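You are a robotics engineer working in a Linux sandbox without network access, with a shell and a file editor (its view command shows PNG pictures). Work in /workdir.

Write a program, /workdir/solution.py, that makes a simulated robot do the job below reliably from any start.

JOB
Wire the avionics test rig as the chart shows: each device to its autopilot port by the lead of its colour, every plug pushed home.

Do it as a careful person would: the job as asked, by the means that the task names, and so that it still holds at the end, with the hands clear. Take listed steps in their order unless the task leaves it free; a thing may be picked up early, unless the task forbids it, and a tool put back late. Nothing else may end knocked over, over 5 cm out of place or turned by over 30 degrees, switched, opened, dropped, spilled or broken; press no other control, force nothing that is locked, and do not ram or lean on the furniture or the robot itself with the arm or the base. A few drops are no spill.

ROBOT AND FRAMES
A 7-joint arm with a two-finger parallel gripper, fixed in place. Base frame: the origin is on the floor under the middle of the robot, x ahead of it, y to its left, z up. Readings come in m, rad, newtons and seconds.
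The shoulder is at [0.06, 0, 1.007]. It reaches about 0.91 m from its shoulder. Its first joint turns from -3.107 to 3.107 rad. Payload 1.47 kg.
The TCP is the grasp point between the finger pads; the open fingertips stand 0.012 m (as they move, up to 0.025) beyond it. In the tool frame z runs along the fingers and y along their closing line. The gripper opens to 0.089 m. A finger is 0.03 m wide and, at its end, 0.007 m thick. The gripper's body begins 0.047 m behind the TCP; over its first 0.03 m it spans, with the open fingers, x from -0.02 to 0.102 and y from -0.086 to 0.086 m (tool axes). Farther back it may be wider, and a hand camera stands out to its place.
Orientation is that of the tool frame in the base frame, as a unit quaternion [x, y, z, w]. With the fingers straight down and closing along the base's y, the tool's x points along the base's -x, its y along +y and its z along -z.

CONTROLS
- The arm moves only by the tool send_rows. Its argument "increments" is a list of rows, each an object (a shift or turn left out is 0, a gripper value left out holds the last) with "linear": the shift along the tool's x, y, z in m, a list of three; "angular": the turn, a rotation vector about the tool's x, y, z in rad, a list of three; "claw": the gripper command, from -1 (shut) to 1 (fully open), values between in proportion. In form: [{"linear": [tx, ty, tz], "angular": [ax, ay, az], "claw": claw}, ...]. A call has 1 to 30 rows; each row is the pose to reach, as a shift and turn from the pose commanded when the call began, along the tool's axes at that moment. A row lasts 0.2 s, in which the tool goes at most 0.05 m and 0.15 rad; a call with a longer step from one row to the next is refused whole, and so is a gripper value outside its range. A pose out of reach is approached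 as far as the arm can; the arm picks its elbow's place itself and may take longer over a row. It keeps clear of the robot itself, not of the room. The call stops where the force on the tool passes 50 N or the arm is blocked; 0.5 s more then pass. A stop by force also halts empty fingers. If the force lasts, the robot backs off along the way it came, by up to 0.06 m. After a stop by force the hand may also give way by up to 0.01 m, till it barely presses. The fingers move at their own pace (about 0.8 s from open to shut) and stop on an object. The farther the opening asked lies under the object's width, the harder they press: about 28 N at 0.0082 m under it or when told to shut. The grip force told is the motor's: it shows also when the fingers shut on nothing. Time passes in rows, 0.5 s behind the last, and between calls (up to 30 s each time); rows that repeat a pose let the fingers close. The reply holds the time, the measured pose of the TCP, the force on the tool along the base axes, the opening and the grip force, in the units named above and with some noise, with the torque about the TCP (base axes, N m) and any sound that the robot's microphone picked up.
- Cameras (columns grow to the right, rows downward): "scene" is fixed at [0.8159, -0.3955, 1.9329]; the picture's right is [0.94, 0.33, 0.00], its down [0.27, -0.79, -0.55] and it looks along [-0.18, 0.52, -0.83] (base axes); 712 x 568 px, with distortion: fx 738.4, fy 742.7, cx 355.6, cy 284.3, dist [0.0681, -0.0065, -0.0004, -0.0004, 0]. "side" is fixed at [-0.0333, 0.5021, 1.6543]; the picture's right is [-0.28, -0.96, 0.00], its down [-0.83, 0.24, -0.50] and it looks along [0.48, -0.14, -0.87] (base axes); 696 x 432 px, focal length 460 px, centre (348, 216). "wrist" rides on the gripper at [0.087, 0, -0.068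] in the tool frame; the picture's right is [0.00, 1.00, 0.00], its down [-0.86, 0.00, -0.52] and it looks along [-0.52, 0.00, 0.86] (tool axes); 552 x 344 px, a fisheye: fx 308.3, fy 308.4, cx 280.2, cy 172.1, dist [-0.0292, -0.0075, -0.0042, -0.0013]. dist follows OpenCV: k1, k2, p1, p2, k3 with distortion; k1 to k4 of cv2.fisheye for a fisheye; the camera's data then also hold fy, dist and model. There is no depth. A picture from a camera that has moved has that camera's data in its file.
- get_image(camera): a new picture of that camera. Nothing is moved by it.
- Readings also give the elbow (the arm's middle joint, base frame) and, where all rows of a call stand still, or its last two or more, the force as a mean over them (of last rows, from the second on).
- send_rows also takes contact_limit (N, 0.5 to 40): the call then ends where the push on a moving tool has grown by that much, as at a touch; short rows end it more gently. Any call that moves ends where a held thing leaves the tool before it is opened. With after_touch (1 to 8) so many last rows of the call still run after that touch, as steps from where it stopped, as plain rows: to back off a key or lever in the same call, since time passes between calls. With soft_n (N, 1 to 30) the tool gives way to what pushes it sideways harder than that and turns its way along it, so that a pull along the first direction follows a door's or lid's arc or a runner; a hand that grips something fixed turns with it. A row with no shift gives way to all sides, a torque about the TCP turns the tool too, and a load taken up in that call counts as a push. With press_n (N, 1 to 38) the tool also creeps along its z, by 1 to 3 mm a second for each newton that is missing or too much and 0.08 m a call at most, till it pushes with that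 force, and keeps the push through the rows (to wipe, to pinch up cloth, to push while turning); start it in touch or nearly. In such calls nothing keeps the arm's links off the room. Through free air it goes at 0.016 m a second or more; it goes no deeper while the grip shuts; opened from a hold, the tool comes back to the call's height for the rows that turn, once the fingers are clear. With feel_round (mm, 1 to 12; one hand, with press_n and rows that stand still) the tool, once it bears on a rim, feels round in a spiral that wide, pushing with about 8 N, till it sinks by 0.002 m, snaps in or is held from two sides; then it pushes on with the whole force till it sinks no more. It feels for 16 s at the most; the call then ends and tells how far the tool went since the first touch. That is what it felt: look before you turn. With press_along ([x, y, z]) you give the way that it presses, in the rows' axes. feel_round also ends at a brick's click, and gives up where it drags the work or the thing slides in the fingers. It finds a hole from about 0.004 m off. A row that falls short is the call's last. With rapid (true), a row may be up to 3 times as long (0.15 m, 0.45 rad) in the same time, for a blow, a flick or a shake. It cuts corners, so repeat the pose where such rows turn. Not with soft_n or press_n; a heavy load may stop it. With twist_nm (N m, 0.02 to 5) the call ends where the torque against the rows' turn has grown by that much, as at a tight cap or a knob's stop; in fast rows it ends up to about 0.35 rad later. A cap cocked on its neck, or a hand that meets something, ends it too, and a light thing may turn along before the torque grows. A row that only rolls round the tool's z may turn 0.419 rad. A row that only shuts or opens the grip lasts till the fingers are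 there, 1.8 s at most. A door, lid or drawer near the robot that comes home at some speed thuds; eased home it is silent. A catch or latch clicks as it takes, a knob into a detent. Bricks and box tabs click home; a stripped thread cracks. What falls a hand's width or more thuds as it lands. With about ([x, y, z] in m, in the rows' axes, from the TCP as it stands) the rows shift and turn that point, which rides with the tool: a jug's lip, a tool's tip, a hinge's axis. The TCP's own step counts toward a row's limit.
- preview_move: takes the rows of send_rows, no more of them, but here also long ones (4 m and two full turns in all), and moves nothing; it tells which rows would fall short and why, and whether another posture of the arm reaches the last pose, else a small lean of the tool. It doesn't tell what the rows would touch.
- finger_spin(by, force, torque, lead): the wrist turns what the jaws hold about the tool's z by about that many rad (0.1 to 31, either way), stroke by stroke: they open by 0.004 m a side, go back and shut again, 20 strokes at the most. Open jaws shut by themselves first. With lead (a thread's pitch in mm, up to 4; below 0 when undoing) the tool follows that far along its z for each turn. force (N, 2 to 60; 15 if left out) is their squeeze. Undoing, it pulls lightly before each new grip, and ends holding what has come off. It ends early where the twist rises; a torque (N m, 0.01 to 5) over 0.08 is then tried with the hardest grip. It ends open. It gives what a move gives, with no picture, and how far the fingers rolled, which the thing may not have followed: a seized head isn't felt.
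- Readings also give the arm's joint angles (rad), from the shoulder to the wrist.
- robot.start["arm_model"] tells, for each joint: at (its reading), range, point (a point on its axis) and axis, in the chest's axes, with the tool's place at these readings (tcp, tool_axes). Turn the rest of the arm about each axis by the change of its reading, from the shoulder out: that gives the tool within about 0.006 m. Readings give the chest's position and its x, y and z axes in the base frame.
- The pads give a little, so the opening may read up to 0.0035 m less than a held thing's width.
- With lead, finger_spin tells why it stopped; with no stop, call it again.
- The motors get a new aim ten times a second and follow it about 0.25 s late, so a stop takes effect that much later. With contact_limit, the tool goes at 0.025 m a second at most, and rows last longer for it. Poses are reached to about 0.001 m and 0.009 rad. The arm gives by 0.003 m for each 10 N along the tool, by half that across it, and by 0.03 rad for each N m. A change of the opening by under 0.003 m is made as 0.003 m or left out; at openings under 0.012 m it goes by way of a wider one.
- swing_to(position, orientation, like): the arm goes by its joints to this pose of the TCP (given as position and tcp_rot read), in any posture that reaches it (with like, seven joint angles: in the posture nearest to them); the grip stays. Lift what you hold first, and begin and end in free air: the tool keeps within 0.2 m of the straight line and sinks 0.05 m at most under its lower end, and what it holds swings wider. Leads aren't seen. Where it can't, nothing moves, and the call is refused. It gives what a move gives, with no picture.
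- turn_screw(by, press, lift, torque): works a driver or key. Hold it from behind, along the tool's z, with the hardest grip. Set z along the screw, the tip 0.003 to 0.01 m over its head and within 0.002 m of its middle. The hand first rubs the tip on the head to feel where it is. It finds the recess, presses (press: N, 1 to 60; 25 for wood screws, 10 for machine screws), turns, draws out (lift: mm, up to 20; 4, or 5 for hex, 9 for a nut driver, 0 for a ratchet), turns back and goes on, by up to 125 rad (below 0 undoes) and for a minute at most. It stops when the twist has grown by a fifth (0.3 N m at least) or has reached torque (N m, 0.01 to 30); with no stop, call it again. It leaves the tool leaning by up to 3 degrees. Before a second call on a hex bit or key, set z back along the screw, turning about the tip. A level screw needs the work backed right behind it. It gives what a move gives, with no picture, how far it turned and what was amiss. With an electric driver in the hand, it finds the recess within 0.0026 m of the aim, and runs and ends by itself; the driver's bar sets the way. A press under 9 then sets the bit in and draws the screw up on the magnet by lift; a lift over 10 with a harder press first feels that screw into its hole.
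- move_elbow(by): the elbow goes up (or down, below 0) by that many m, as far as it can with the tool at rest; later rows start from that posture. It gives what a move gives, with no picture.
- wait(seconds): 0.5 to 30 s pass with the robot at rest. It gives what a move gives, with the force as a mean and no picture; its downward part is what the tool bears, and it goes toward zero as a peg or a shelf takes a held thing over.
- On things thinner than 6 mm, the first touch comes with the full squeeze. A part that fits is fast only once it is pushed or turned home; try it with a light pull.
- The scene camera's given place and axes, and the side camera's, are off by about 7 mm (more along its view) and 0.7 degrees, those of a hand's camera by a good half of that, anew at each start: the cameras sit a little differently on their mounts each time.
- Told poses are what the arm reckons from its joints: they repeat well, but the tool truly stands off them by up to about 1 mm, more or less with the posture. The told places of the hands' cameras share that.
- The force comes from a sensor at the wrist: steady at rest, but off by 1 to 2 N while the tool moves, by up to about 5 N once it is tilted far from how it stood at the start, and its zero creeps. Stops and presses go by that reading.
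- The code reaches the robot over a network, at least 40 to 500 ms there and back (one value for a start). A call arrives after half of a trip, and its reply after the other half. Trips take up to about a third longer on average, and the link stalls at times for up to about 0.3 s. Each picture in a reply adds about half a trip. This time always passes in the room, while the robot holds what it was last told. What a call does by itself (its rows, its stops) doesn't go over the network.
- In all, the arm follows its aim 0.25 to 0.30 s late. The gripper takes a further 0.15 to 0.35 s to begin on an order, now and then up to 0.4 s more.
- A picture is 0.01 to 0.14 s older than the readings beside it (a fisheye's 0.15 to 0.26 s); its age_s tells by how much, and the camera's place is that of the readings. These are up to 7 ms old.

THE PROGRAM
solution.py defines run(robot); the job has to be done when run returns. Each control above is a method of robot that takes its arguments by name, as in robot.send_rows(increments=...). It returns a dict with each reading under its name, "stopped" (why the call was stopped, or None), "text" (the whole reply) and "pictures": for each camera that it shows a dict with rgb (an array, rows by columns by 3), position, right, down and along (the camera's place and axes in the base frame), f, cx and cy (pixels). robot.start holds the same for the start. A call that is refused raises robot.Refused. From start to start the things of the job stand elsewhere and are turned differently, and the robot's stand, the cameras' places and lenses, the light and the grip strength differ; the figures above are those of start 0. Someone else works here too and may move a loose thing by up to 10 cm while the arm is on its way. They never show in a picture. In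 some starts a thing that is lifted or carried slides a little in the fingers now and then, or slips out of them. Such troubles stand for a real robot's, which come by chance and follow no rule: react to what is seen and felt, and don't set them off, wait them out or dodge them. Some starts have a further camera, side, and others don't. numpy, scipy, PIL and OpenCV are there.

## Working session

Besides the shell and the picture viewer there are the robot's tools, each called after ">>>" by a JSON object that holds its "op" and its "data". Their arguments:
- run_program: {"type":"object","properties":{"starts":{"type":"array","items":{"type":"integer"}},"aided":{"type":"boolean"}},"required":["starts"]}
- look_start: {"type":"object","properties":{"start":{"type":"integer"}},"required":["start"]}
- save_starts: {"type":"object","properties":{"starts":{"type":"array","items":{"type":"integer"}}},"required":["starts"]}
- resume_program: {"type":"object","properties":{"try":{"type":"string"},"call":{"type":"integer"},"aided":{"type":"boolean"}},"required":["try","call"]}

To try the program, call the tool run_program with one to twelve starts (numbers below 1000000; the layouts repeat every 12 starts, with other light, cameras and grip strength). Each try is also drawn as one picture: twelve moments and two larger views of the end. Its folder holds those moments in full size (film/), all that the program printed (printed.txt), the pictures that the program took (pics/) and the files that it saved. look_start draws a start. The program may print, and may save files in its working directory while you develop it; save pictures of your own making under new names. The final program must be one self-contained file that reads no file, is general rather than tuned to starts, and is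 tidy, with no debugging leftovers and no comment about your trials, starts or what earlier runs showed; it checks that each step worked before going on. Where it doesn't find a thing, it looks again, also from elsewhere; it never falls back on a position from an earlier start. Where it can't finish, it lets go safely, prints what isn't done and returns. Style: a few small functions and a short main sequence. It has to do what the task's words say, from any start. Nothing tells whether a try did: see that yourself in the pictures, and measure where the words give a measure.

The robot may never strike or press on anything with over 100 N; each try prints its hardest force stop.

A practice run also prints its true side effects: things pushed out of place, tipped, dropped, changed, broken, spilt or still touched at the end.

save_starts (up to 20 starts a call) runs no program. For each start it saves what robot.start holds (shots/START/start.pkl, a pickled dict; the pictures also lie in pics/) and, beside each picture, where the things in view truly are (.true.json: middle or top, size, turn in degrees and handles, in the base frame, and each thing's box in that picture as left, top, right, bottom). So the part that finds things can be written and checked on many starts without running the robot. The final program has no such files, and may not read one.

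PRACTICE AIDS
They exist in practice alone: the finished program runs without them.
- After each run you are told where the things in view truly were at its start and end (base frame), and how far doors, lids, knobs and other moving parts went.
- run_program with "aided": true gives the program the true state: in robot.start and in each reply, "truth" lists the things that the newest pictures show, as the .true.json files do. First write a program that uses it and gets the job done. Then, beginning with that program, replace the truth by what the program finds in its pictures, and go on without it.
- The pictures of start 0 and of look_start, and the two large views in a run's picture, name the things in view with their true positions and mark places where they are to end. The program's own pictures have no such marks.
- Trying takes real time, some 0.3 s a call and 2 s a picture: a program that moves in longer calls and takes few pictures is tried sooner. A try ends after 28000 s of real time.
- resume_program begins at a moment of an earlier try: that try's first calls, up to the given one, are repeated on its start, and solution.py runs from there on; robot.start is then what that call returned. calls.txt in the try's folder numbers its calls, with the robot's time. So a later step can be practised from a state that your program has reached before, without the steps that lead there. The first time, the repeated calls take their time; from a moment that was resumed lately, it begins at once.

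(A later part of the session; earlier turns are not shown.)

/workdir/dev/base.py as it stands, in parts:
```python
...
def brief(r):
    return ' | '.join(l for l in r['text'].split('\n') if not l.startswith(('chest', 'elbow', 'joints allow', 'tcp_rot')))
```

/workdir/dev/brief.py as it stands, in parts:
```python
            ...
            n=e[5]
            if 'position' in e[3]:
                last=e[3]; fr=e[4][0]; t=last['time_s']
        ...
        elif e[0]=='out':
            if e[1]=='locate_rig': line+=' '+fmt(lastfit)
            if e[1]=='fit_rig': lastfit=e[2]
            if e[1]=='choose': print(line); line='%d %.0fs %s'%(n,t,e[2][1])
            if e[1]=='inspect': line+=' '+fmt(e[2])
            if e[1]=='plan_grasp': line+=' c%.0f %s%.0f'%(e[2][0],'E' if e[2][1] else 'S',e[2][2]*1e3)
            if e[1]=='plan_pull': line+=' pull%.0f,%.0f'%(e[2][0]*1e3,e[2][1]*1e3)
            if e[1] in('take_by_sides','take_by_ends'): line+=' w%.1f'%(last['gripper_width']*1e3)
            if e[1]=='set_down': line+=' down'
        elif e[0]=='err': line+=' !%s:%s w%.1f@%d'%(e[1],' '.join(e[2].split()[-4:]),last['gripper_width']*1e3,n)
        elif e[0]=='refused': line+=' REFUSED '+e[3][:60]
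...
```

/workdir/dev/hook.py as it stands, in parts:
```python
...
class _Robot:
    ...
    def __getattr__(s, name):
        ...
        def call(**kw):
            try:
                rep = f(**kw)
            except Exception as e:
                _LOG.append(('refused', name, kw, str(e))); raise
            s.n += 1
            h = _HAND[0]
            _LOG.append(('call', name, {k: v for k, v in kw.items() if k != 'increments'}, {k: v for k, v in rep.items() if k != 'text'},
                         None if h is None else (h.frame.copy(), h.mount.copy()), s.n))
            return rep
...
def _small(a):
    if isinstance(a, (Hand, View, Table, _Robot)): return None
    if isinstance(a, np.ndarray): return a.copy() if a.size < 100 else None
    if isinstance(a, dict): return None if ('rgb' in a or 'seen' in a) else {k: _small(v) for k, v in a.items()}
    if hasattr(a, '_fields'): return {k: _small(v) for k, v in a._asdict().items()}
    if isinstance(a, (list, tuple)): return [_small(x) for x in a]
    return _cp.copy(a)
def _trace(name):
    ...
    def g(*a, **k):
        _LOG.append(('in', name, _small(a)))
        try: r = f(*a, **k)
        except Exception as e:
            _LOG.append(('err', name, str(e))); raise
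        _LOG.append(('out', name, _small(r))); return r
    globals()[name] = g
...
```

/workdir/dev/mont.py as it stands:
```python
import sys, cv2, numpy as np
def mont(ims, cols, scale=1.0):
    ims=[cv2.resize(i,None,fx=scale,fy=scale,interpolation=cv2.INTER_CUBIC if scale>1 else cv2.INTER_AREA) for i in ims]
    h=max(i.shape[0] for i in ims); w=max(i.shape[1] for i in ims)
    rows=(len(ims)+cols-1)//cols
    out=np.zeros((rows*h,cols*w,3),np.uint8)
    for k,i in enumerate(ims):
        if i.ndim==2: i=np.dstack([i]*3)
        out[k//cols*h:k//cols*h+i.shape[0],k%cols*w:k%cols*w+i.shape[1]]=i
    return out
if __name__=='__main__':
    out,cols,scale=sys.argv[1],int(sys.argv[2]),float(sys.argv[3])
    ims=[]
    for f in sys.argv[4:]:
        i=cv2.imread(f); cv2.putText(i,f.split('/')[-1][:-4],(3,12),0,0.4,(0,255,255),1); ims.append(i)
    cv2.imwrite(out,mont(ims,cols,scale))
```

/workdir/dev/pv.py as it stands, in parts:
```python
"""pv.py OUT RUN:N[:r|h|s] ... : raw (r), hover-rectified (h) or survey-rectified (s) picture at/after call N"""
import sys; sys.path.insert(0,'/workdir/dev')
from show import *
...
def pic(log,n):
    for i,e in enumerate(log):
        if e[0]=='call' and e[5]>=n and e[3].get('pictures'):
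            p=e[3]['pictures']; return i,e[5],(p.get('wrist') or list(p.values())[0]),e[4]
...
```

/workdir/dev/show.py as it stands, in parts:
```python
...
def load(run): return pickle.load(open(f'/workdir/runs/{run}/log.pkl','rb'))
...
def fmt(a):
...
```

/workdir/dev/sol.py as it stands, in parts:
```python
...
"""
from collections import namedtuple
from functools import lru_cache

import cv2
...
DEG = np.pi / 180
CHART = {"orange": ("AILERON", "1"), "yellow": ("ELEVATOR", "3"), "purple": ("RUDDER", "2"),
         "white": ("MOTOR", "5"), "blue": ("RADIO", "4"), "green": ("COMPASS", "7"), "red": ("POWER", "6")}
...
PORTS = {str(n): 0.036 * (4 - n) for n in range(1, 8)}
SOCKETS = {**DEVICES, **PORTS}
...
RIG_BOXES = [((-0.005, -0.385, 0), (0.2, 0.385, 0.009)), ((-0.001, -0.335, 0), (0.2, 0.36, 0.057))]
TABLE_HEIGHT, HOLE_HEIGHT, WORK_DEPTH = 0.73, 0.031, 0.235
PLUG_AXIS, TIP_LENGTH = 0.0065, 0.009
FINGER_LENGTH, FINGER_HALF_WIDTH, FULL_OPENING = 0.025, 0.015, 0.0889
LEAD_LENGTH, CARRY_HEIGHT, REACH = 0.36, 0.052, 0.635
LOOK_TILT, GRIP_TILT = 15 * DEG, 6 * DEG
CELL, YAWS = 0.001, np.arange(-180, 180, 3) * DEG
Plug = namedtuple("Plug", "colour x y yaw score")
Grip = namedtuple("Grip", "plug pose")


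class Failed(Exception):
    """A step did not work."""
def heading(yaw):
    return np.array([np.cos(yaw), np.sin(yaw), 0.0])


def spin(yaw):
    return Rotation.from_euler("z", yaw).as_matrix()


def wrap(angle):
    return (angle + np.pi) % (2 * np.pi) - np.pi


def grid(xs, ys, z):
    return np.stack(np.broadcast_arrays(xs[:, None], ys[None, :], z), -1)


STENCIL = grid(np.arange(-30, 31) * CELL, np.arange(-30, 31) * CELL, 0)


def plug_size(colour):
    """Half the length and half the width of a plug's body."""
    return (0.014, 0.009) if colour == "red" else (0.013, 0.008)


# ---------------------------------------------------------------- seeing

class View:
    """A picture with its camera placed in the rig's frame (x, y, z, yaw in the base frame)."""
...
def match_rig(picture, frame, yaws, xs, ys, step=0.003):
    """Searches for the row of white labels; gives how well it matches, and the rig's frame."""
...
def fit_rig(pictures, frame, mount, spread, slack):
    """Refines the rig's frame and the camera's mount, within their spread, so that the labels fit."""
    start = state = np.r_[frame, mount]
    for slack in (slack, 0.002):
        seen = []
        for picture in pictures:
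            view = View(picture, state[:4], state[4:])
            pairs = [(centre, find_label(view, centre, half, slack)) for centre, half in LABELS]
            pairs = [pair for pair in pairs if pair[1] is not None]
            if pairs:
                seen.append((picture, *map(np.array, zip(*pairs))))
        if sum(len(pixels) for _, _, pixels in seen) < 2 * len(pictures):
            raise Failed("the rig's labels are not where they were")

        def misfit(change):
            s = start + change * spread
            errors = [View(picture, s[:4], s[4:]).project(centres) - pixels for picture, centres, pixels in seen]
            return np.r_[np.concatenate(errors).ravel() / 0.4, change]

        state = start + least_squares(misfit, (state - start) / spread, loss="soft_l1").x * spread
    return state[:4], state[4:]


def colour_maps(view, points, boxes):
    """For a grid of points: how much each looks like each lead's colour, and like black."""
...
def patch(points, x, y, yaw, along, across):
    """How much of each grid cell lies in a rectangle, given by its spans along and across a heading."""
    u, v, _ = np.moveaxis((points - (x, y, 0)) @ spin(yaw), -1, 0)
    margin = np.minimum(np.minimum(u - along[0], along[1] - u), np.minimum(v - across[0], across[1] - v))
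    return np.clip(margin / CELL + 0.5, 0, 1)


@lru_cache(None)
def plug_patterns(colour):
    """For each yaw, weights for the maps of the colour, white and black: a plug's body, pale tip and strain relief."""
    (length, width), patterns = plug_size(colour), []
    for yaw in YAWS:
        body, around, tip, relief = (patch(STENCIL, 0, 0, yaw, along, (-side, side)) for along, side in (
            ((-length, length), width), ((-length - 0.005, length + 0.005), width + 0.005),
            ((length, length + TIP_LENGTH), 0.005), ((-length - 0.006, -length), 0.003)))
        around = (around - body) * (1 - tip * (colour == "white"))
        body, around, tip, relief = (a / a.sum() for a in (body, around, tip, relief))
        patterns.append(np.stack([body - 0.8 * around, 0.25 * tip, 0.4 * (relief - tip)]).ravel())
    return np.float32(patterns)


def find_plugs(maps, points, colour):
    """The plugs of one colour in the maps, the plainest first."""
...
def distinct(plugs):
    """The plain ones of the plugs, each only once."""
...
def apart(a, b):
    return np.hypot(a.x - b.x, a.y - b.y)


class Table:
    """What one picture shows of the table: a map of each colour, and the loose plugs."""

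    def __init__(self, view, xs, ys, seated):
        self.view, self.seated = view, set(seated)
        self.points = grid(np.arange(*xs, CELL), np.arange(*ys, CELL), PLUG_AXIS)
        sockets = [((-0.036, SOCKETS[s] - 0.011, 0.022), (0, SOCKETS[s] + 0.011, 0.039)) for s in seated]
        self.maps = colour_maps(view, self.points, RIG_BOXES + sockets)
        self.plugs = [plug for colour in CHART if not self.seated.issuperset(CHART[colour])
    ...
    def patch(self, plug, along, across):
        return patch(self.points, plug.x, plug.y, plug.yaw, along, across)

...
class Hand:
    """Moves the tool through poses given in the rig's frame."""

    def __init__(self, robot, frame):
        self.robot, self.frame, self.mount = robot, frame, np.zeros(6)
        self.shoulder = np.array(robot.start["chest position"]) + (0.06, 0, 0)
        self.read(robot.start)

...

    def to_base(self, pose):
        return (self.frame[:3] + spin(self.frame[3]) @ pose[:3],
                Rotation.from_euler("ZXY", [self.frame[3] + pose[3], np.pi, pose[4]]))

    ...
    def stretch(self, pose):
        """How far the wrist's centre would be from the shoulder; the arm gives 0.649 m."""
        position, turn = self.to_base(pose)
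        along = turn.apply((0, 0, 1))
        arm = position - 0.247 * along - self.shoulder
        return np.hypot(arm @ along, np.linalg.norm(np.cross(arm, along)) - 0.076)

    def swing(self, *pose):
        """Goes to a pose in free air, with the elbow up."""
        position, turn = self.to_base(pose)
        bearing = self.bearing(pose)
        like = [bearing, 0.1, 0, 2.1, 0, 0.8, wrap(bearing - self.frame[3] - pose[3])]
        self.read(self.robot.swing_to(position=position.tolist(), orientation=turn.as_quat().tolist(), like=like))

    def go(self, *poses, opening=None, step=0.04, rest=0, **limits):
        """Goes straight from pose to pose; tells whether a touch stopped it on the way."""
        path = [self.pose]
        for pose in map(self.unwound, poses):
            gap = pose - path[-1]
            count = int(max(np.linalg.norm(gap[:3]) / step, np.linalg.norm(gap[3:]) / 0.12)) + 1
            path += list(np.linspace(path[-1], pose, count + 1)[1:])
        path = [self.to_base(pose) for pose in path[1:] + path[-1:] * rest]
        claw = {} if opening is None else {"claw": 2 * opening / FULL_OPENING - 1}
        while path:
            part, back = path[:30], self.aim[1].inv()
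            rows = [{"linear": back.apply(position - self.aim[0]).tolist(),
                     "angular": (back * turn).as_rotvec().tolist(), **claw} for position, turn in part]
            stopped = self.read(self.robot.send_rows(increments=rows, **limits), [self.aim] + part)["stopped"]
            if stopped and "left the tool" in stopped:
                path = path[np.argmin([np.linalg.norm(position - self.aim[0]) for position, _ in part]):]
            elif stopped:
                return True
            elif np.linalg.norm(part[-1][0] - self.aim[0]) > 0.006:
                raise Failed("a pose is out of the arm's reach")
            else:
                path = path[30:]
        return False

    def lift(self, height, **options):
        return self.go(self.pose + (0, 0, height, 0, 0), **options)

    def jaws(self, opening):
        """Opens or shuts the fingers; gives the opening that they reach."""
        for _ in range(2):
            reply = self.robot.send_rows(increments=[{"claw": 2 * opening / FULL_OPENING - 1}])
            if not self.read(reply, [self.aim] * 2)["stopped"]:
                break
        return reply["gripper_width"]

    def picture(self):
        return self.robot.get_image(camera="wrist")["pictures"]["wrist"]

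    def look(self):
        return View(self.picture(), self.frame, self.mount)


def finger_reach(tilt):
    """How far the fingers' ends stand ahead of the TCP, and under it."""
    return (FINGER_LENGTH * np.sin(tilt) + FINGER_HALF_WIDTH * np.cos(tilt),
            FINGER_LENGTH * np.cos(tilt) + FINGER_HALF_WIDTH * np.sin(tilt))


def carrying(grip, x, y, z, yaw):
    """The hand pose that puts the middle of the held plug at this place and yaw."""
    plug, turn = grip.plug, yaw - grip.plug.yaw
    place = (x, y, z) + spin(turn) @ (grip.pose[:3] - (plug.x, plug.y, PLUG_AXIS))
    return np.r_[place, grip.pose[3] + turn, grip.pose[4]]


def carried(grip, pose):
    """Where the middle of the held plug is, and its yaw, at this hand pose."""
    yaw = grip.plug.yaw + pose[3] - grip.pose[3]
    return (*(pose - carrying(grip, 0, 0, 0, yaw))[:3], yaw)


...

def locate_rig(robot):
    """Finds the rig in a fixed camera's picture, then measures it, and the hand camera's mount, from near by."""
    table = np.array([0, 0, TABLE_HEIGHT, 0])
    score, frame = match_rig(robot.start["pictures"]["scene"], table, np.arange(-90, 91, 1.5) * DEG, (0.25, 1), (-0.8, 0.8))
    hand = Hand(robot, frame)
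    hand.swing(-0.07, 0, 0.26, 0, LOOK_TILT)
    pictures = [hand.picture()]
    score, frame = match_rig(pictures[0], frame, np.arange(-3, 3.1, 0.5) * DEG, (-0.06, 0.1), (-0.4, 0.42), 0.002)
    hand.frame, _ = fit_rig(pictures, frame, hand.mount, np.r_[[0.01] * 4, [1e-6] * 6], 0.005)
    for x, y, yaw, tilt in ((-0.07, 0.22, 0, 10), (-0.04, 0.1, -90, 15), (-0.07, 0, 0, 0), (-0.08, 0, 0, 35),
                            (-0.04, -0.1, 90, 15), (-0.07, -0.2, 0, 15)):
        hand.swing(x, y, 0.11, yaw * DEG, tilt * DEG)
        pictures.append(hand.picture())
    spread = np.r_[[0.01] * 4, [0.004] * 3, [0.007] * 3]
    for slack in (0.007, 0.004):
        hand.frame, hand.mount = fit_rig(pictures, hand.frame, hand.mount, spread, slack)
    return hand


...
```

```bash
cd /workdir && cp dev/sol.py dev/sol_v2.py && cat > tmp/edit.py <<'E'
import re
s=open('/workdir/dev/sol.py').read()
def rep(a,b,n=1):
    global s
    assert s.count(a)>=1,a
    s=s.replace(a,b)
def between(a,b,new):
    global s
    i=s.index(a); j=s.index(b,i) if b else len(s)
    s=s[:i]+new+s[j:]
rep('''PLUG_AXIS, TIP_LENGTH = 0.0065, 0.009''','''HALF_LENGTH, HALF_WIDTH, PLUG_AXIS, TIP_LENGTH = 0.013, 0.008, 0.0065, 0.009''')
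rep('''Grip = namedtuple("Grip", "plug pose")''','''Grip = namedtuple("Grip", "plug pose")
Way = namedtuple("Way", "by_ends off")
PLUGGING_WAYS = [Way(False, 0), Way(False, -6)]
SHIFTING_WAYS = [Way(False, off) for off in (-13, 12, 18, 25)] + [Way(True, off) for off in range(-9, 10, 3)]''')
between('STENCIL = grid','# ------','''STENCIL = grid(np.arange(-30, 31) * CELL, np.arange(-30, 31) * CELL, 0)


''')
rep('''        if sum(len(pixels) for _, _, pixels in seen) < 2 * len(pictures):
            raise Failed("the rig's labels are not where they were")
''','''        if len(seen) < len(pictures):
            raise Failed("the rig's labels are not where they were")
''')
rep('''@lru_cache(None)
def plug_patterns(colour):''','''@lru_cache(None)
def plug_patterns(colour):''')
rep('''    (length, width), patterns = plug_size(colour), []''','''    length, width, patterns = HALF_LENGTH, HALF_WIDTH, []''')
between('class Table:','# ------','''def filled_sockets(view):
    """The sockets at whose mouth a plug of the right colour is seen."""
    points = grid(np.arange(-0.12, 0, CELL), np.arange(-0.35, 0.37, CELL), HOLE_HEIGHT + 0.006)
    maps = colour_maps(view, points, [])
    return {socket for colour, pair in CHART.items() for socket in pair if np.average(
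        maps[colour], weights=patch(points, 0, SOCKETS[socket], 0, (-0.016, -0.004), (-0.005, 0.005))) > 0.5}


class Table:
    """What one picture shows of the table: a map of each colour, and the loose plugs."""

    def __init__(self, view, xs, ys, seated):
        self.seated, self.points = set(seated), grid(np.arange(*xs, CELL), np.arange(*ys, CELL), PLUG_AXIS)
        sockets = [((-0.036, SOCKETS[s] - 0.011, 0.022), (0, SOCKETS[s] + 0.011, 0.039)) for s in seated]
        self.maps = colour_maps(view, self.points, RIG_BOXES + sockets)
        self.plugs = [plug for colour in CHART if not self.seated.issuperset(CHART[colour])
                      for plug in find_plugs(self.maps, self.points, colour)]

    def cells(self, points):
        index = np.rint((points[..., :2] - self.points[0, 0, :2]) / CELL).astype(int)
        return tuple(np.moveaxis(index.clip(0, np.array(self.points.shape[:2]) - 1), -1, 0))

    def clutter(self, plug, points):
        """What is at these points besides the plug's own lead: tall things, low things, hanging cords, any cords."""
        x, y, cells = points[..., 0], points[..., 1], self.cells(points)
        low, tall = ((x > box[0][0]) & (y > box[0][1]) & (y < box[1][1]) for box in RIG_BOXES)
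        for socket in self.seated:
            tall |= (x > -0.028) & (abs(y - SOCKETS[socket]) < HALF_WIDTH)
        for other in self.plugs:
            if other.colour != plug.colour or apart(other, plug) > 0.015:
                low |= patch(points, other.x, other.y, other.yaw, (-0.018, 0.023), (-HALF_WIDTH, HALF_WIDTH)) > 0
        cords = {colour: self.maps[colour][cells] > 0.6 for colour in CHART if colour != plug.colour}
        if "white" in cords:
            cords["white"] &= patch(points, plug.x, plug.y, plug.yaw, (0.009, 0.027), (-0.01, 0.01)) == 0
        hanging = [cord & (x > -0.085) for colour, cord in cords.items() if self.seated.intersection(CHART[colour])]
        return tall, low, np.any(hanging + [np.zeros_like(low)], 0), np.any(list(cords.values()), 0)

    def crowding(self, plug, yaw, doubt):
        """For each point, how crowded the plug would be if it lay about there at this yaw."""
        tall, low, hanging, cords = self.clutter(plug, self.points)
        barred = cv2.dilate(np.uint8(tall), np.ones((41, 41))) | (self.points[..., 0] < -WORK_DEPTH)
        room, bed = (patch(STENCIL, 0, 0, yaw, (-0.026, 0.024), (-side, side)) for side in (0.024, 0.011))
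        cost = cv2.filter2D(np.float32(barred | low | hanging), -1, room) + cv2.filter2D(np.float32(cords), -1, bed) / 2
        return cv2.GaussianBlur(cost, (0, 0), doubt / CELL)

    def free_place(self, plug, x, y, yaw):
        """A free place for the plug near a point, which does not stretch a lead that is plugged in."""
        xs, ys = self.points[..., 0], self.points[..., 1]
        cost = self.crowding(plug, yaw, 0.005) + 400 * np.hypot(xs - x, ys - y)
        for socket in self.seated.intersection(CHART[plug.colour]):
            cost += 1e4 * (np.hypot(xs, ys - SOCKETS[socket]) - max(0.29, np.hypot(x, y - SOCKETS[socket]))).clip(0)
        return self.points[np.unravel_index(cost.argmin(), cost.shape)][:2]


''')
between('    def __init__(self, robot, frame):','    def to_base','''    def __init__(self, robot):
        self.robot, self.frame, self.mount, self.floor = robot, None, np.zeros(6), 0
        self.shoulder = np.array(robot.start["chest position"]) + (0.06, 0, 0)
        self.read(robot.start)

    def read(self, reply, path=()):
        """Takes in a reply, and keeps track of the pose that the arm was last told, which its rows start from."""
        self.reply, self.opening, stopped = reply, reply["gripper_width"], reply.get("stopped")
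        position, turn = self.aim = np.array(reply["position"]), Rotation.from_quat(reply["tcp_rot"])
        if path and "out of reach" in reply["text"]:
            if np.linalg.norm(position - path[-1][0]) > 0.005 and not stopped:
                raise Failed("a pose is out of the arm's reach")
        elif path and not stopped:
            trust = 0.3 * (np.linalg.norm(position - path[-1][0]) < 0.0015)
            self.aim = (path[-1][0] + trust * (position - path[-1][0]),
                        path[-1][1] * Rotation.from_rotvec(trust * (path[-1][1].inv() * turn).as_rotvec()))
        elif path and "row's line" in stopped:
            line = np.concatenate([np.linspace(a[0], b[0], 20) for a, b in zip(path, path[1:])])
            nearest = np.linalg.norm(line - position, axis=1).argmin()
            self.aim = line[nearest], path[nearest // 20][1]
        return stopped

''')
between('''            stopped = self.read(self.robot.send_rows(increments=rows''','    def picture(self):','''            stopped = self.read(self.robot.send_rows(increments=rows, **limits), [self.aim] + part)
            if not stopped:
                path = path[30:]
            elif "left the tool" not in stopped:
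                return True
            elif self.opening < 0.01:
                raise Failed("the plug has slipped out of the fingers")
            else:
                path = path[np.argmin([np.linalg.norm(position - self.aim[0]) for position, _ in part]):]
        return False

    def jaws(self, opening):
        """Opens or shuts the fingers; gives the opening that they reach."""
        for _ in range(2):
            reply = self.robot.send_rows(increments=[{"claw": 2 * opening / FULL_OPENING - 1}])
            if not self.read(reply, [self.aim] * 2):
                break
        return self.opening

''')
between('def locate_rig(robot):',None,open('/workdir/tmp/job.py').read())
open('/workdir/dev/sol.py','w').write(s)
E
cat > tmp/job.py <<'E'
def find_rig(hand):
    """Looks for the rig with each fixed camera in turn, until the hand camera sees it there too."""
    for camera in 2 * [name for name in ("scene", "side") if name in hand.robot.start["pictures"]]:
        _, hand.frame = match_rig(hand.picture(camera), np.array([0, 0, TABLE_HEIGHT, 0]),
                                  np.arange(-90, 91, 1.5) * DEG, (0.25, 1), (-0.8, 0.8))
        with suppress(hand.robot.Refused):
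            hand.swing(-0.07, 0, 0.26, 0, LOOK_TILT)
        picture = hand.picture()
        score, hand.frame = match_rig(picture, hand.frame, np.arange(-4, 4.1, 0.5) * DEG, (-0.06, 0.1), (-0.4, 0.42), 0.002)
        if score > 0.5:
            return picture
    raise Failed("the rig is not in sight")


def measure_rig(hand):
    """Measures the rig's place, and the hand camera's mount, from ever more different views."""
    pictures, guess = [find_rig(hand)], np.r_[hand.frame, np.zeros(6)]
    spread = np.r_[[0.01] * 4, [0.004] * 3, [0.007] * 3]
    hand.frame, hand.mount = fit_rig(pictures, hand.frame, np.zeros(6), spread, 0.005)
    for x, y, z, yaw, tilt in ((-0.07, 0, 0.2, -25, 15), (-0.07, 0.22, 0.12, 0, 10), (-0.04, 0.1, 0.11, -90, 15),
                               (-0.08, 0, 0.11, 0, 35), (-0.04, -0.1, 0.11, 90, 15), (-0.07, -0.2, 0.11, 0, 15)):
        hand.swing(x, y, z, yaw * DEG, tilt * DEG)
        pictures.append(hand.picture())
        hand.frame, hand.mount = fit_rig(pictures, hand.frame, hand.mount, spread, 0.007)


def feel_table(hand, table):
    """Touches a free place on the table, to know its height as the fingers meet it."""
    x, y = table.free_place(Plug("red", 1, 0, 0, 0), -0.1, 0, 0)
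    hand.go((x, y, FINGER_LENGTH + 0.07, 0, 0), opening=0)
    hand.go((x, y, FINGER_LENGTH + 0.015, 0, 0), step=0.02)
    if hand.go((x, y, FINGER_LENGTH - 0.008, 0, 0), step=0.002, contact_limit=3):
        hand.floor = np.clip(hand.pose[2] - FINGER_LENGTH, -0.004, 0.004)
    hand.go((x, y, 0.15, 0, 0))


def open_sockets(colour, seated):
    return sorted((socket for socket in CHART[colour] if socket not in seated), key=SOCKETS.get)


def survey(hand, snapped):
    """Looks over the table from the middle, and from the sides if something is missing.

    Gives the view from the middle, with the loose plugs and with those that are still in their sockets.
    """
    views, seated, plugs = [], set(), []
    for y in (0, 0.25, -0.25):
        hand.swing(-0.14, y, 0.3, 0, LOOK_TILT)
        if hand.opening < 0.08:
            hand.jaws(FULL_OPENING)
        views.append(hand.look())
        seated |= filled_sockets(views[-1]) & snapped
        table = Table(views[-1], (-0.27, 0.06), (max(y - 0.49, -0.49), min(y + 0.49, 0.49)), seated)
        overview, plugs = table if y == 0 else overview, distinct(plugs + table.plugs)
        if seated == snapped and all(sum(p.colour == colour and p.score > 0.95 for p in plugs)
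                                     >= len(open_sockets(colour, seated)) for colour in CHART):
            break
    overview.seated, overview.plugs = seated, plugs
    return overview


def covered(plug, colour):
    """How surely a loose plug lies under the loop that the lead of this colour makes once it is plugged in."""
    right, left = sorted(SOCKETS[socket] for socket in CHART[colour])
    depth = 0.24 - 0.45 * (left - right)
    return np.clip(min(plug.x + depth, plug.y - right + 0.045, left + 0.045 - plug.y) / 0.03, 0, 1)


def choose(table, setbacks):
    """The next plug, its socket and the lead's other loose plug.

    Leads near the rig come first, each begun at the end that draws it along. A begun lead is finished
    at once, unless its loop would come to lie over a loose plug.
    """
    moves = []
    for colour in CHART:
        sockets = open_sockets(colour, table.seated)
        ends = sorted([p for p in table.plugs if p.colour == colour][:len(sockets)], key=lambda p: p.y)
        if ends:
            first = 0 if np.mean([p.y for p in ends]) > np.mean([SOCKETS[s] for s in sockets]) else -1
            moves.append((ends.pop(first), sockets[first], ends[0] if ends else None))
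    if not moves:
        raise Failed("no loose plug is in sight")
    begun = [colour for colour in CHART if len(open_sockets(colour, table.seated)) == 1]

    def cost(move):
        plug, socket, other = move
        cover = sum(covered(p, plug.colour) for p, _, _ in moves if p is not plug and socket in PORTS)
        fresh = 0 if plug.colour in begun else len(begun) + (other is None)
        return 0.3 * fresh + 0.5 * cover + 0.1 * len(setbacks[plug.colour]) - plug.x

    return min(moves, key=cost)


def inspect(hand, plug, seated):
    """Looks at a plug from straight above; gives the plug and the table round it."""
    hand.swing(*(plug.x, plug.y, 0.1) - 0.055 * heading(plug.yaw), plug.yaw, LOOK_TILT)
    table = Table(hand.look(), plug.x + np.array([-0.12, 0.12]), plug.y + np.array([-0.12, 0.12]), seated)
    near = [p for p in table.plugs if p.colour == plug.colour and apart(p, plug) < 0.035]
    if not near:
        raise Failed(f"the {plug.colour} plug is not where it was")
    return near[0], table


def plan_grasp(table, plug, tried):
    """The least crowded way to take a plug, and its cost. Spans are in mm along and across the plug."""
    around = grid(np.arange(-50, 50) * CELL, np.arange(-50, 50) * CELL, 0) @ spin(plug.yaw).T + (plug.x, plug.y, 0)
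    tall, low, hanging, cords = table.clutter(plug, around)

    def area(things, back, front, middle, half_width):
        return things[50 + back:50 + front, 50 + middle - half_width:50 + middle + half_width].sum()

    def cost(way):
        if way.by_ends:
            crowd = area(tall, -44, 44, way.off, 17) + 0.3 * area(hanging, -27, 27, way.off, 17) + area(cords, -27, 27, 0, 7)
            crowd += sum(area(low & (around[..., 0] < -0.006), *span, way.off, 17) for span in ((-26, -12), (12, 26)))
        else:
            back, front = way.off - 23, way.off + 11
            crowd = area(tall, back, front, 0, 40) + area(low, back, front, 0, 21) + 0.3 * area(hanging, back, front, 0, 22)
            crowd += 0.05 * area(cords, back, front, 0, 20) + area(cords, max(back, -14), min(front, 14), 0, 7)
        return crowd + 0.4 * abs(way.off) + 30 * tried.count(way) + (way in SHIFTING_WAYS) * (25 + 5 * len(tried))

    return min((cost(way), way) for way in PLUGGING_WAYS + SHIFTING_WAYS)


def grasp_pose(hand, plug, way, socket):
    """The hand's pose for a grasp. By its sides, a plug is taken with as little tilt as the reach allows."""
    if way.by_ends:
        across = plug.yaw + np.pi / 2
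        place = (plug.x, plug.y, hand.floor + FINGER_LENGTH + 0.009) + way.off / 1000 * heading(across)
        return np.r_[place, wrap(2 * across) / 2, 0]
    for tilt in np.arange(GRIP_TILT, 36 * DEG, 2 * DEG):
        front, under = finger_reach(tilt)
        height = hand.floor + under + np.clip(0.009 - 2 * FINGER_HALF_WIDTH * np.sin(tilt), 0.001, 0.0045)
        place = (plug.x, plug.y, height) + (HALF_LENGTH - 0.004 - front + way.off / 1000) * heading(plug.yaw)
        pose = np.r_[place, plug.yaw, tilt]
        seated = carrying(Grip(plug, pose), -HALF_LENGTH, SOCKETS[socket], HOLE_HEIGHT, 0)
        if max(hand.stretch(pose), hand.stretch(seated)) < REACH:
            break
    return pose


def take(hand, plug, way, socket):
    """Comes down on a plug and shuts the fingers on it."""
    pose, width = grasp_pose(hand, plug, way, socket), 2 * (HALF_LENGTH if way.by_ends else HALF_WIDTH)
    hand.go(pose + (0, 0, 0.055, 0, 0), opening=width + 0.01, rest=4)
    hand.go(pose + (0, 0, 0.03, 0, 0))
    if hand.go(pose, step=0.005, contact_limit=3) and hand.pose[2] > pose[2] + 0.0035:
        raise Failed(f"something is in the way at the {plug.colour} plug")
    if abs(hand.jaws(0) - width) > 0.0018:
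        raise Failed(f"the {plug.colour} plug does not lie right in the fingers")
    return Grip(plug, np.r_[pose[:2], hand.pose[2], pose[3:]])


def let_go(hand):
    """Opens the fingers a little and lifts them clear."""
    hand.jaws(np.clip(hand.opening + 0.008, 0.02, FULL_OPENING))
    x, y, z, yaw, tilt = hand.pose
    hand.go((x, y, max(z, 0.11), yaw, tilt), (min(x, -0.06), y, max(z, 0.15), yaw, tilt), step=0.025)


def set_down(hand, grip, table):
    """Lays the held plug on a free place near by; gives the plug as it then lies."""
    x, y, z, yaw = carried(grip, hand.pose)
    goal, height = table.free_place(grip.plug, x, y, yaw), max(z, 0.022)
    hand.go(carrying(grip, x, y, height, yaw), carrying(grip, *goal, height, yaw), step=0.005, contact_limit=6)
    x, y, _, _ = carried(grip, hand.pose)
    hand.go(carrying(grip, x, y, PLUG_AXIS, yaw), step=0.005, contact_limit=3)
    return grip.plug._replace(x=x, y=y, yaw=yaw)


def pick_up(hand, plug, socket, overview, tried):
    """Takes a plug by its sides, after shifting it to a free place if it cannot be taken so where it lies."""
    for _ in range(3):
        plug, table = inspect(hand, plug, overview.seated)
        cost, way = plan_grasp(table, plug, tried)
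        if cost > 70 + 50 * len(tried):
            break
        tried.append(way)
        grip = take(hand, plug, way, socket)
        if way in PLUGGING_WAYS:
            return grip
        if not way.by_ends:
            drawn = (plug.x, plug.y, PLUG_AXIS + 0.002) + np.sign(way.off) * 0.025 * heading(plug.yaw)
            hand.go(carrying(grip, *drawn, plug.yaw), step=0.005, contact_limit=4)
        plug = set_down(hand, grip, overview)
        let_go(hand)
    tried.append(None)
    raise Failed(f"the {plug.colour} plug is hemmed in")


def plan_pull(hand, grip, socket, other, table):
    """The lane to draw a lead along, and how far, so that its other plug comes to lie free."""
    plug, goal = grip.plug, SOCKETS[socket]
    if other is None:
        return np.clip(plug.x, -0.19, -0.08), goal
    side, options = np.sign(goal - other.y), []
    crowding = table.crowding(other, -side * np.pi / 2, 0.009)
    for lane in np.arange(-0.205, -0.044, 0.01):
        for beyond in np.arange(0, 0.371 - side * goal, 0.03):
            far = goal + side * beyond
            if beyond and hand.stretch(carrying(grip, lane, far, CARRY_HEIGHT, side * np.pi / 2)) > REACH:
                break
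            x = 0.62 * lane + 0.38 * other.x - 0.018 * (beyond < 0.05)
            y = goal - side * min(np.sqrt(0.315 ** 2 - (x + 0.06) ** 2), LEAD_LENGTH - beyond)
            if side * (y - other.y) < 0:
                x, y = other.x, other.y
            options.append((crowding[table.cells(np.array([x, y]))] + 600 * abs(lane - plug.x) + 150 * beyond, lane, far))
    return min(options)[1:]


def carry(hand, grip, socket, lane, far, force):
    """Draws the lead along the table, with no more than this force, and brings the held plug before its socket."""
    plug, goal = grip.plug, SOCKETS[socket]
    before = -HALF_LENGTH - TIP_LENGTH - 0.012
    route = [(plug.x, plug.y, 0.025, plug.yaw), (lane, plug.y, CARRY_HEIGHT, plug.yaw),
             (lane, far, CARRY_HEIGHT, plug.yaw if far != goal else plug.yaw / 2), (min(lane, -0.06), goal, CARRY_HEIGHT, 0),
             (before, goal, HOLE_HEIGHT + 0.015, 0), (before, goal, HOLE_HEIGHT, 0)]
    if hand.go(*(carrying(grip, *place) for place in route), step=0.015, rest=2, contact_limit=force):
        raise Failed(f"the {plug.colour} lead is caught")


def insert(hand, grip, socket):
    """Pushes the held plug in till it snaps, trying round the measured place if it meets the socket's face."""
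    frame, _ = fit_rig([hand.picture()], hand.frame, hand.mount, np.r_[[0.002] * 3, [1e-6] * 7], 0.004)
    mouth = spin(-frame[3]) @ (frame - hand.frame)[:3] + (-HALF_LENGTH - TIP_LENGTH, SOCKETS[socket], HOLE_HEIGHT)
    forward = np.array([1, 0, 0, 0, 0])
    for y, z in ((0, 0), (0, 2), (1.5, 1), (-1.5, 1), (0, -2), (0, 4)):
        touch = carrying(grip, *mouth + (0, y / 1000, z / 1000), 0)
        hand.go(touch - 0.005 * forward, step=0.01)
        for force in (24, 36):
            hand.go(touch + (0.02 + force / 2000) * forward, step=0.002, contact_limit=force)
            if "snap" in str(hand.reply.get("heard")):
                return
            if hand.pose[0] < touch[0] + 0.003:
                break
        slid = hand.pose[0] > touch[0] + 0.012
        hand.go(touch - 0.005 * forward, step=0.01)
        if slid:
            break
    hand.go(touch - 0.015 * forward, step=0.01)
    raise Failed(f"the {grip.plug.colour} plug does not go into {socket}")


def plug_one(hand, overview, setbacks):
    """Plugs in one more plug; gives its socket."""
    plug, socket, other = choose(overview, setbacks)
    tried = setbacks[plug.colour]
    grip = pick_up(hand, plug, socket, overview, tried)
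    try:
        carry(hand, grip, socket, *plan_pull(hand, grip, socket, other, overview), min(4 + len(tried), 12))
        insert(hand, grip, socket)
    except Failed:
        if hand.opening > 0.01:
            set_down(hand, grip, overview)
        raise
    tried.clear()
    return socket


def run(robot):
    hand, snapped, setbacks, failures = Hand(robot), set(), {colour: [] for colour in CHART}, 0
    measure_rig(hand)
    overview = survey(hand, snapped)
    feel_table(hand, overview)
    for _ in range(24):
        if len(overview.seated) == len(SOCKETS) or failures > 4:
            break
        try:
            snapped.add(plug_one(hand, overview, setbacks))
            failures = 0
        except (Failed, robot.Refused) as trouble:
            print(trouble)
            failures += 1
        let_go(hand)
        overview = survey(hand, snapped)
    print("Not done:", [s for s in SOCKETS if s not in overview.seated])
E
python tmp/edit.py && python - <<'E'
s=open('/workdir/dev/sol.py').read()
s=s.replace('from collections import namedtuple\n','from collections import namedtuple\nfrom contextlib import suppress\n')
s=s.replace('''    def picture(self):
        return self.robot.get_image(camera="wrist")["pictures"]["wrist"]''','''    def picture(self, camera="wrist"):
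        return self.robot.get_image(camera=camera)["pictures"][camera]''')
s=s.replace("    pictures, guess = [find_rig(hand)], np.r_[hand.frame, np.zeros(6)]\n","    pictures = [find_rig(hand)]\n")
open('/workdir/dev/sol.py','w').write(s)
E
cat > tmp/v.py <<'E'
import sys; sys.path.insert(0,'/workdir/dev')
from pv import *
import time
vals=[]
for s in range(1,12):
    log=load('009_start%d'%s); sn=set(); ins=False
    for e in log:
        if e[0]=='in' and e[1]=='insert': sock=e[2][2]
        if e[0]=='out' and e[1]=='insert': sn.add(sock)
        if e[0]=='in' and e[1]=='survey': ins=True
        if ins and e[0]=='call' and e[3].get('pictures'):
            ins=False; v=View(e[3]['pictures']['wrist'],*e[4])
            points = grid(np.arange(-0.12, 0, CELL), np.arange(-0.35, 0.37, CELL), HOLE_HEIGHT + 0.006)
            maps = colour_maps(v, points, [])
            for c,pair in CHART.items():
                for k in pair: vals.append((s,e[5],k,k in sn,np.average(maps[c], weights=patch(points, 0, SOCKETS[k], 0, (-0.016, -0.004), (-0.005, 0.005)))))
print('seated',[(v[:3],round(v[4],2)) for v in sorted([v for v in vals if v[3]],key=lambda v:v[4])[:25]])
print('empty',[(v[:3],round(v[4],2)) for v in sorted([v for v in vals if not v[3]],key=lambda v:-v[4])[:12]])
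E
python tmp/v.py
```

```text
seated [((7, 115, '7'), np.float64(0.95)), ((7, 132, '7'), np.float64(0.95)), ((4, 153, 'AILERON'), np.float64(0.96)), ((7, 149, '7'), np.float64(0.97)), ((7, 167, '7'), np.float64(0.97)), ((7, 277, '7'), np.float64(0.98)), ((7, 180, '7'), np.float64(0.99)), ((7, 197, '7'), np.float64(0.99)), ((7, 288, '7'), np.float64(0.99)), ((7, 208, '7'), np.float64(0.99)), ((7, 243, '7'), np.float64(0.99)), ((7, 310, '7'), np.float64(0.99)), ((7, 226, '7'), np.float64(0.99)), ((8, 228, 'AILERON'), np.float64(0.99)), ((8, 160, 'AILERON'), np.float64(1.0)), ((7, 260, '7'), np.float64(1.0)), ((7, 299, '7'), np.float64(1.0)), ((8, 177, 'AILERON'), np.float64(1.0)), ((8, 196, 'MOTOR'), np.float64(1.0)), ((10, 238, 'MOTOR'), np.float64(1.0)), ((4, 86, 'COMPASS'), np.float64(1.0)), ((4, 101, 'COMPASS'), np.float64(1.0)), ((4, 86, '7'), np.float64(1.0)), ((8, 177, 'MOTOR'), np.float64(1.0)), ((8, 124, 'AILERON'), np.float64(1.0))]
empty [((5, 172, 'AILERON'), np.float64(1.0)), ((5, 191, 'AILERON'), np.float64(0.95)), ((1, 16, '1'), np.float64(0.24)), ((7, 29, 'AILERON'), np.float64(0.23)), ((7, 77, 'AILERON'), np.float64(0.22)), ((7, 60, 'AILERON'), np.float64(0.2)), ((7, 42, 'AILERON'), np.float64(0.2)), ((7, 16, 'AILERON'), np.float64(0.19)), ((1, 46, '1'), np.float64(0.18)), ((10, 27, 'AILERON'), np.float64(0.18)), ((7, 98, '1'), np.float64(0.17)), ((1, 33, '1'), np.float64(0.16))]
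```

```bash
cd /workdir && python - <<'E'
s=open('dev/hook.py').read()
import re
s=re.sub(r"for _n in '[^']*'\.split\(\)","for _n in 'match_rig fit_rig measure_rig feel_table survey choose inspect take plan_pull set_down carry insert let_go plan_grasp pick_up press_home'.split()",s)
s=s.replace("None if h is None else (h.frame.copy(), h.mount.copy())","None if h is None or h.frame is None else (h.frame.copy(), h.mount.copy())")
s=s.replace("    if isinstance(a, (Hand, View, Table, _Robot)): return None\n","    if isinstance(a, Table): return [_small(a.plugs), sorted(a.seated)]\n    if isinstance(a, (Hand, View, _Robot)): return None\n")
s=s.replace("_LOG.append(('out', name, _small(r))); return r","_LOG.append(('out', name, _small(r) if name != 'feel_table' else a[0].floor)); return r")
open('dev/hook.py','w').write(s)
s=open('dev/brief.py').read()
s=s.replace("e[1]=='locate_rig': line+=' '+fmt(lastfit)","e[1]=='measure_rig': line+=' '+fmt(lastfit)\n            if e[1]=='feel_table': line+=' floor %.1f z %.1f'%(e[2]*1e3,(e[2]+fr[2])*1e3)")
s=s.replace("line+=' '+fmt(e[2])\n            if e[1]=='plan_grasp'","line+=' '+fmt(e[2][0])\n            if e[1]=='plan_grasp'")
s=s.replace("'E' if e[2][1] else 'S',e[2][2]*1e3)","'E' if e[2][1]['by_ends'] else 'S',e[2][1]['off'])")
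s=s.replace("in('take_by_sides','take_by_ends')","=='take'").replace("if 'position' in e[3]:","if 'position' in e[3] and e[4]:")
s=s.replace("elif e[0]=='err':","elif e[0]=='err' and (e[1]!='pick_up' or 'hemmed' in e[2]):")
open('dev/brief.py','w').write(s)
E
cat > dev/mock.py <<'E'
"""smoke test: a kinematic fake robot that replays logged pictures"""
import sys,time; sys.path.insert(0,'/workdir/dev')
from pv import *
import sol
log=load('009_start8'); st=pickle.load(open('/workdir/shots/8/start.pkl','rb'))
class R:
    start=st
    class Refused(Exception): pass
    def __init__(s): s.p=np.array(st['position']); s.r=Rotation.from_quat(st['tcp_rot']); s.w=0.088; s.pics=[]; s.hold=0.016
    def rep(s,**k): return dict(position=s.p,tcp_rot=s.r.as_quat(),gripper_width=s.w,stopped=None,text='',**k)
    def swing_to(s,position,orientation,like): s.p=np.array(position); s.r=Rotation.from_quat(orientation); return s.rep()
    def send_rows(s,increments,**k):
        assert len(increments)<=30
        L=np.array([[0,0,0]]+[r.get('linear',[0,0,0]) for r in increments]); assert np.linalg.norm(np.diff(L,axis=0),axis=1).max()<0.05
        r=increments[-1]; s.p=s.p+s.r.apply(r.get('linear',[0,0,0])); s.r=s.r*Rotation.from_rotvec(r.get('angular',[0,0,0]))
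        if 'claw' in r: s.w=(r['claw']+1)/2*0.0889 or max(s.w-0.01,0)
        return s.rep(heard='snap')
    def get_image(s,camera): return {'pictures':{camera:s.pics.pop(0)}}
r=R(); h=Hand(r); _,_,p,(h.frame,h.mount)=pic(log,44)
r.pics=[p,p,p]+[pic(log,47)[2]]*3
t=time.time(); ov=survey(h,set()); print('survey',time.time()-t); r.pics=[pic(log,47)[2]]*3
t=time.time(); feel_table(h,ov); print('feel',time.time()-t)
sb={c:[] for c in CHART}; print(choose(ov,sb))
sol.choose=lambda *a:([p for p in ov.plugs if p.colour=='yellow' and p.y>-0.2][0],'ELEVATOR',[p for p in ov.plugs if p.colour=='yellow' and p.y<-0.2][0])
r.pics=[pic(log,47)[2],pic(log,55)[2]]
t=time.time(); print(plug_one(h,ov,sb),time.time()-t)
# grasp plans in the crowded cases
for run,n in (('1',128),('2',154),('4',208),('5',40),('6',98),('8',29),('8',17),('8',83),('8',219),('9',79),('10',146),('11',66),('7',169),('2',47),('2',65),('10',48),('10',67),('10',219),('4',71),('9',61)):
    lg=load('009_start'+run); i,n,p,fm=pic(lg,n); e=[e for e in lg[:i] if e[0]=='in' and e[1]=='inspect'][-1]; pl=Plug(**e[2][1]); seated=e[2][2]
    tb=Table(View(p,*fm),pl.x+np.array([-0.12,0.12]),pl.y+np.array([-0.12,0.12]),seated); pl=[q for q in tb.plugs if q.colour==pl.colour][0]
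    print(run,n,pl.colour,plan_grasp(tb,pl,[]))
r.pics=[pic(log,34)[2]]*3; pl=Plug('yellow',-0.021,-0.068,1.7,1)
try: pick_up(h,pl,'ELEVATOR',ov,[])
except Failed as e: print(e)
E
python dev/mock.py
```

```text
survey 1.4518985748291016
feel 0.27370572090148926
(Plug(colour='red', x=np.float64(-0.014999999999999791), y=np.float64(-0.005999999999999561), yaw=np.float64(-1.5184364492350666), score=np.float32(1.3847015)), 'POWER', Plug(colour='red', x=np.float64(-0.030999999999999805), y=np.float64(0.35600000000000076), yaw=np.float64(1.6231562043547265), score=np.float32(1.15908)))
ELEVATOR 0.5882055759429932
1 129 yellow (np.float64(35.0), Way(by_ends=False, off=25))
2 154 yellow (np.float64(53.1), Way(by_ends=False, off=25))
4 208 yellow (np.float64(31.2), Way(by_ends=False, off=-13))
5 40 green (np.float64(30.65), Way(by_ends=False, off=12))
6 98 green (np.float64(366.6), Way(by_ends=True, off=-9))
8 29 green (np.float64(101.0), Way(by_ends=True, off=0))
8 18 red (np.float64(26.2), Way(by_ends=True, off=-3))
8 83 red (np.float64(216.6), Way(by_ends=True, off=-9))
8 219 purple (np.float64(7.15), Way(by_ends=False, off=0))
9 79 green (np.float64(38.0), Way(by_ends=False, off=0))
10 146 red (np.float64(195.9), Way(by_ends=True, off=-9))
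11 66 green (np.float64(39.2), Way(by_ends=False, off=-13))
7 169 orange (np.float64(25.0), Way(by_ends=True, off=0))
2 48 green (np.float64(8.1), Way(by_ends=False, off=0))
2 66 green (np.float64(1.75), Way(by_ends=False, off=0))
10 49 orange (np.float64(13.15), Way(by_ends=False, off=0))
10 68 orange (np.float64(8.55), Way(by_ends=False, off=0))
10 220 yellow (np.float64(3.1), Way(by_ends=False, off=0))
4 71 green (np.float64(34.45), Way(by_ends=False, off=12))
9 61 green (np.float64(0.1), Way(by_ends=False, off=0))
the yellow plug is not where it was
```

```bash
cd /workdir && cat dev/sol.py dev/hook.py > solution.py && python -c "import solution"
```

```text
(no output)
```

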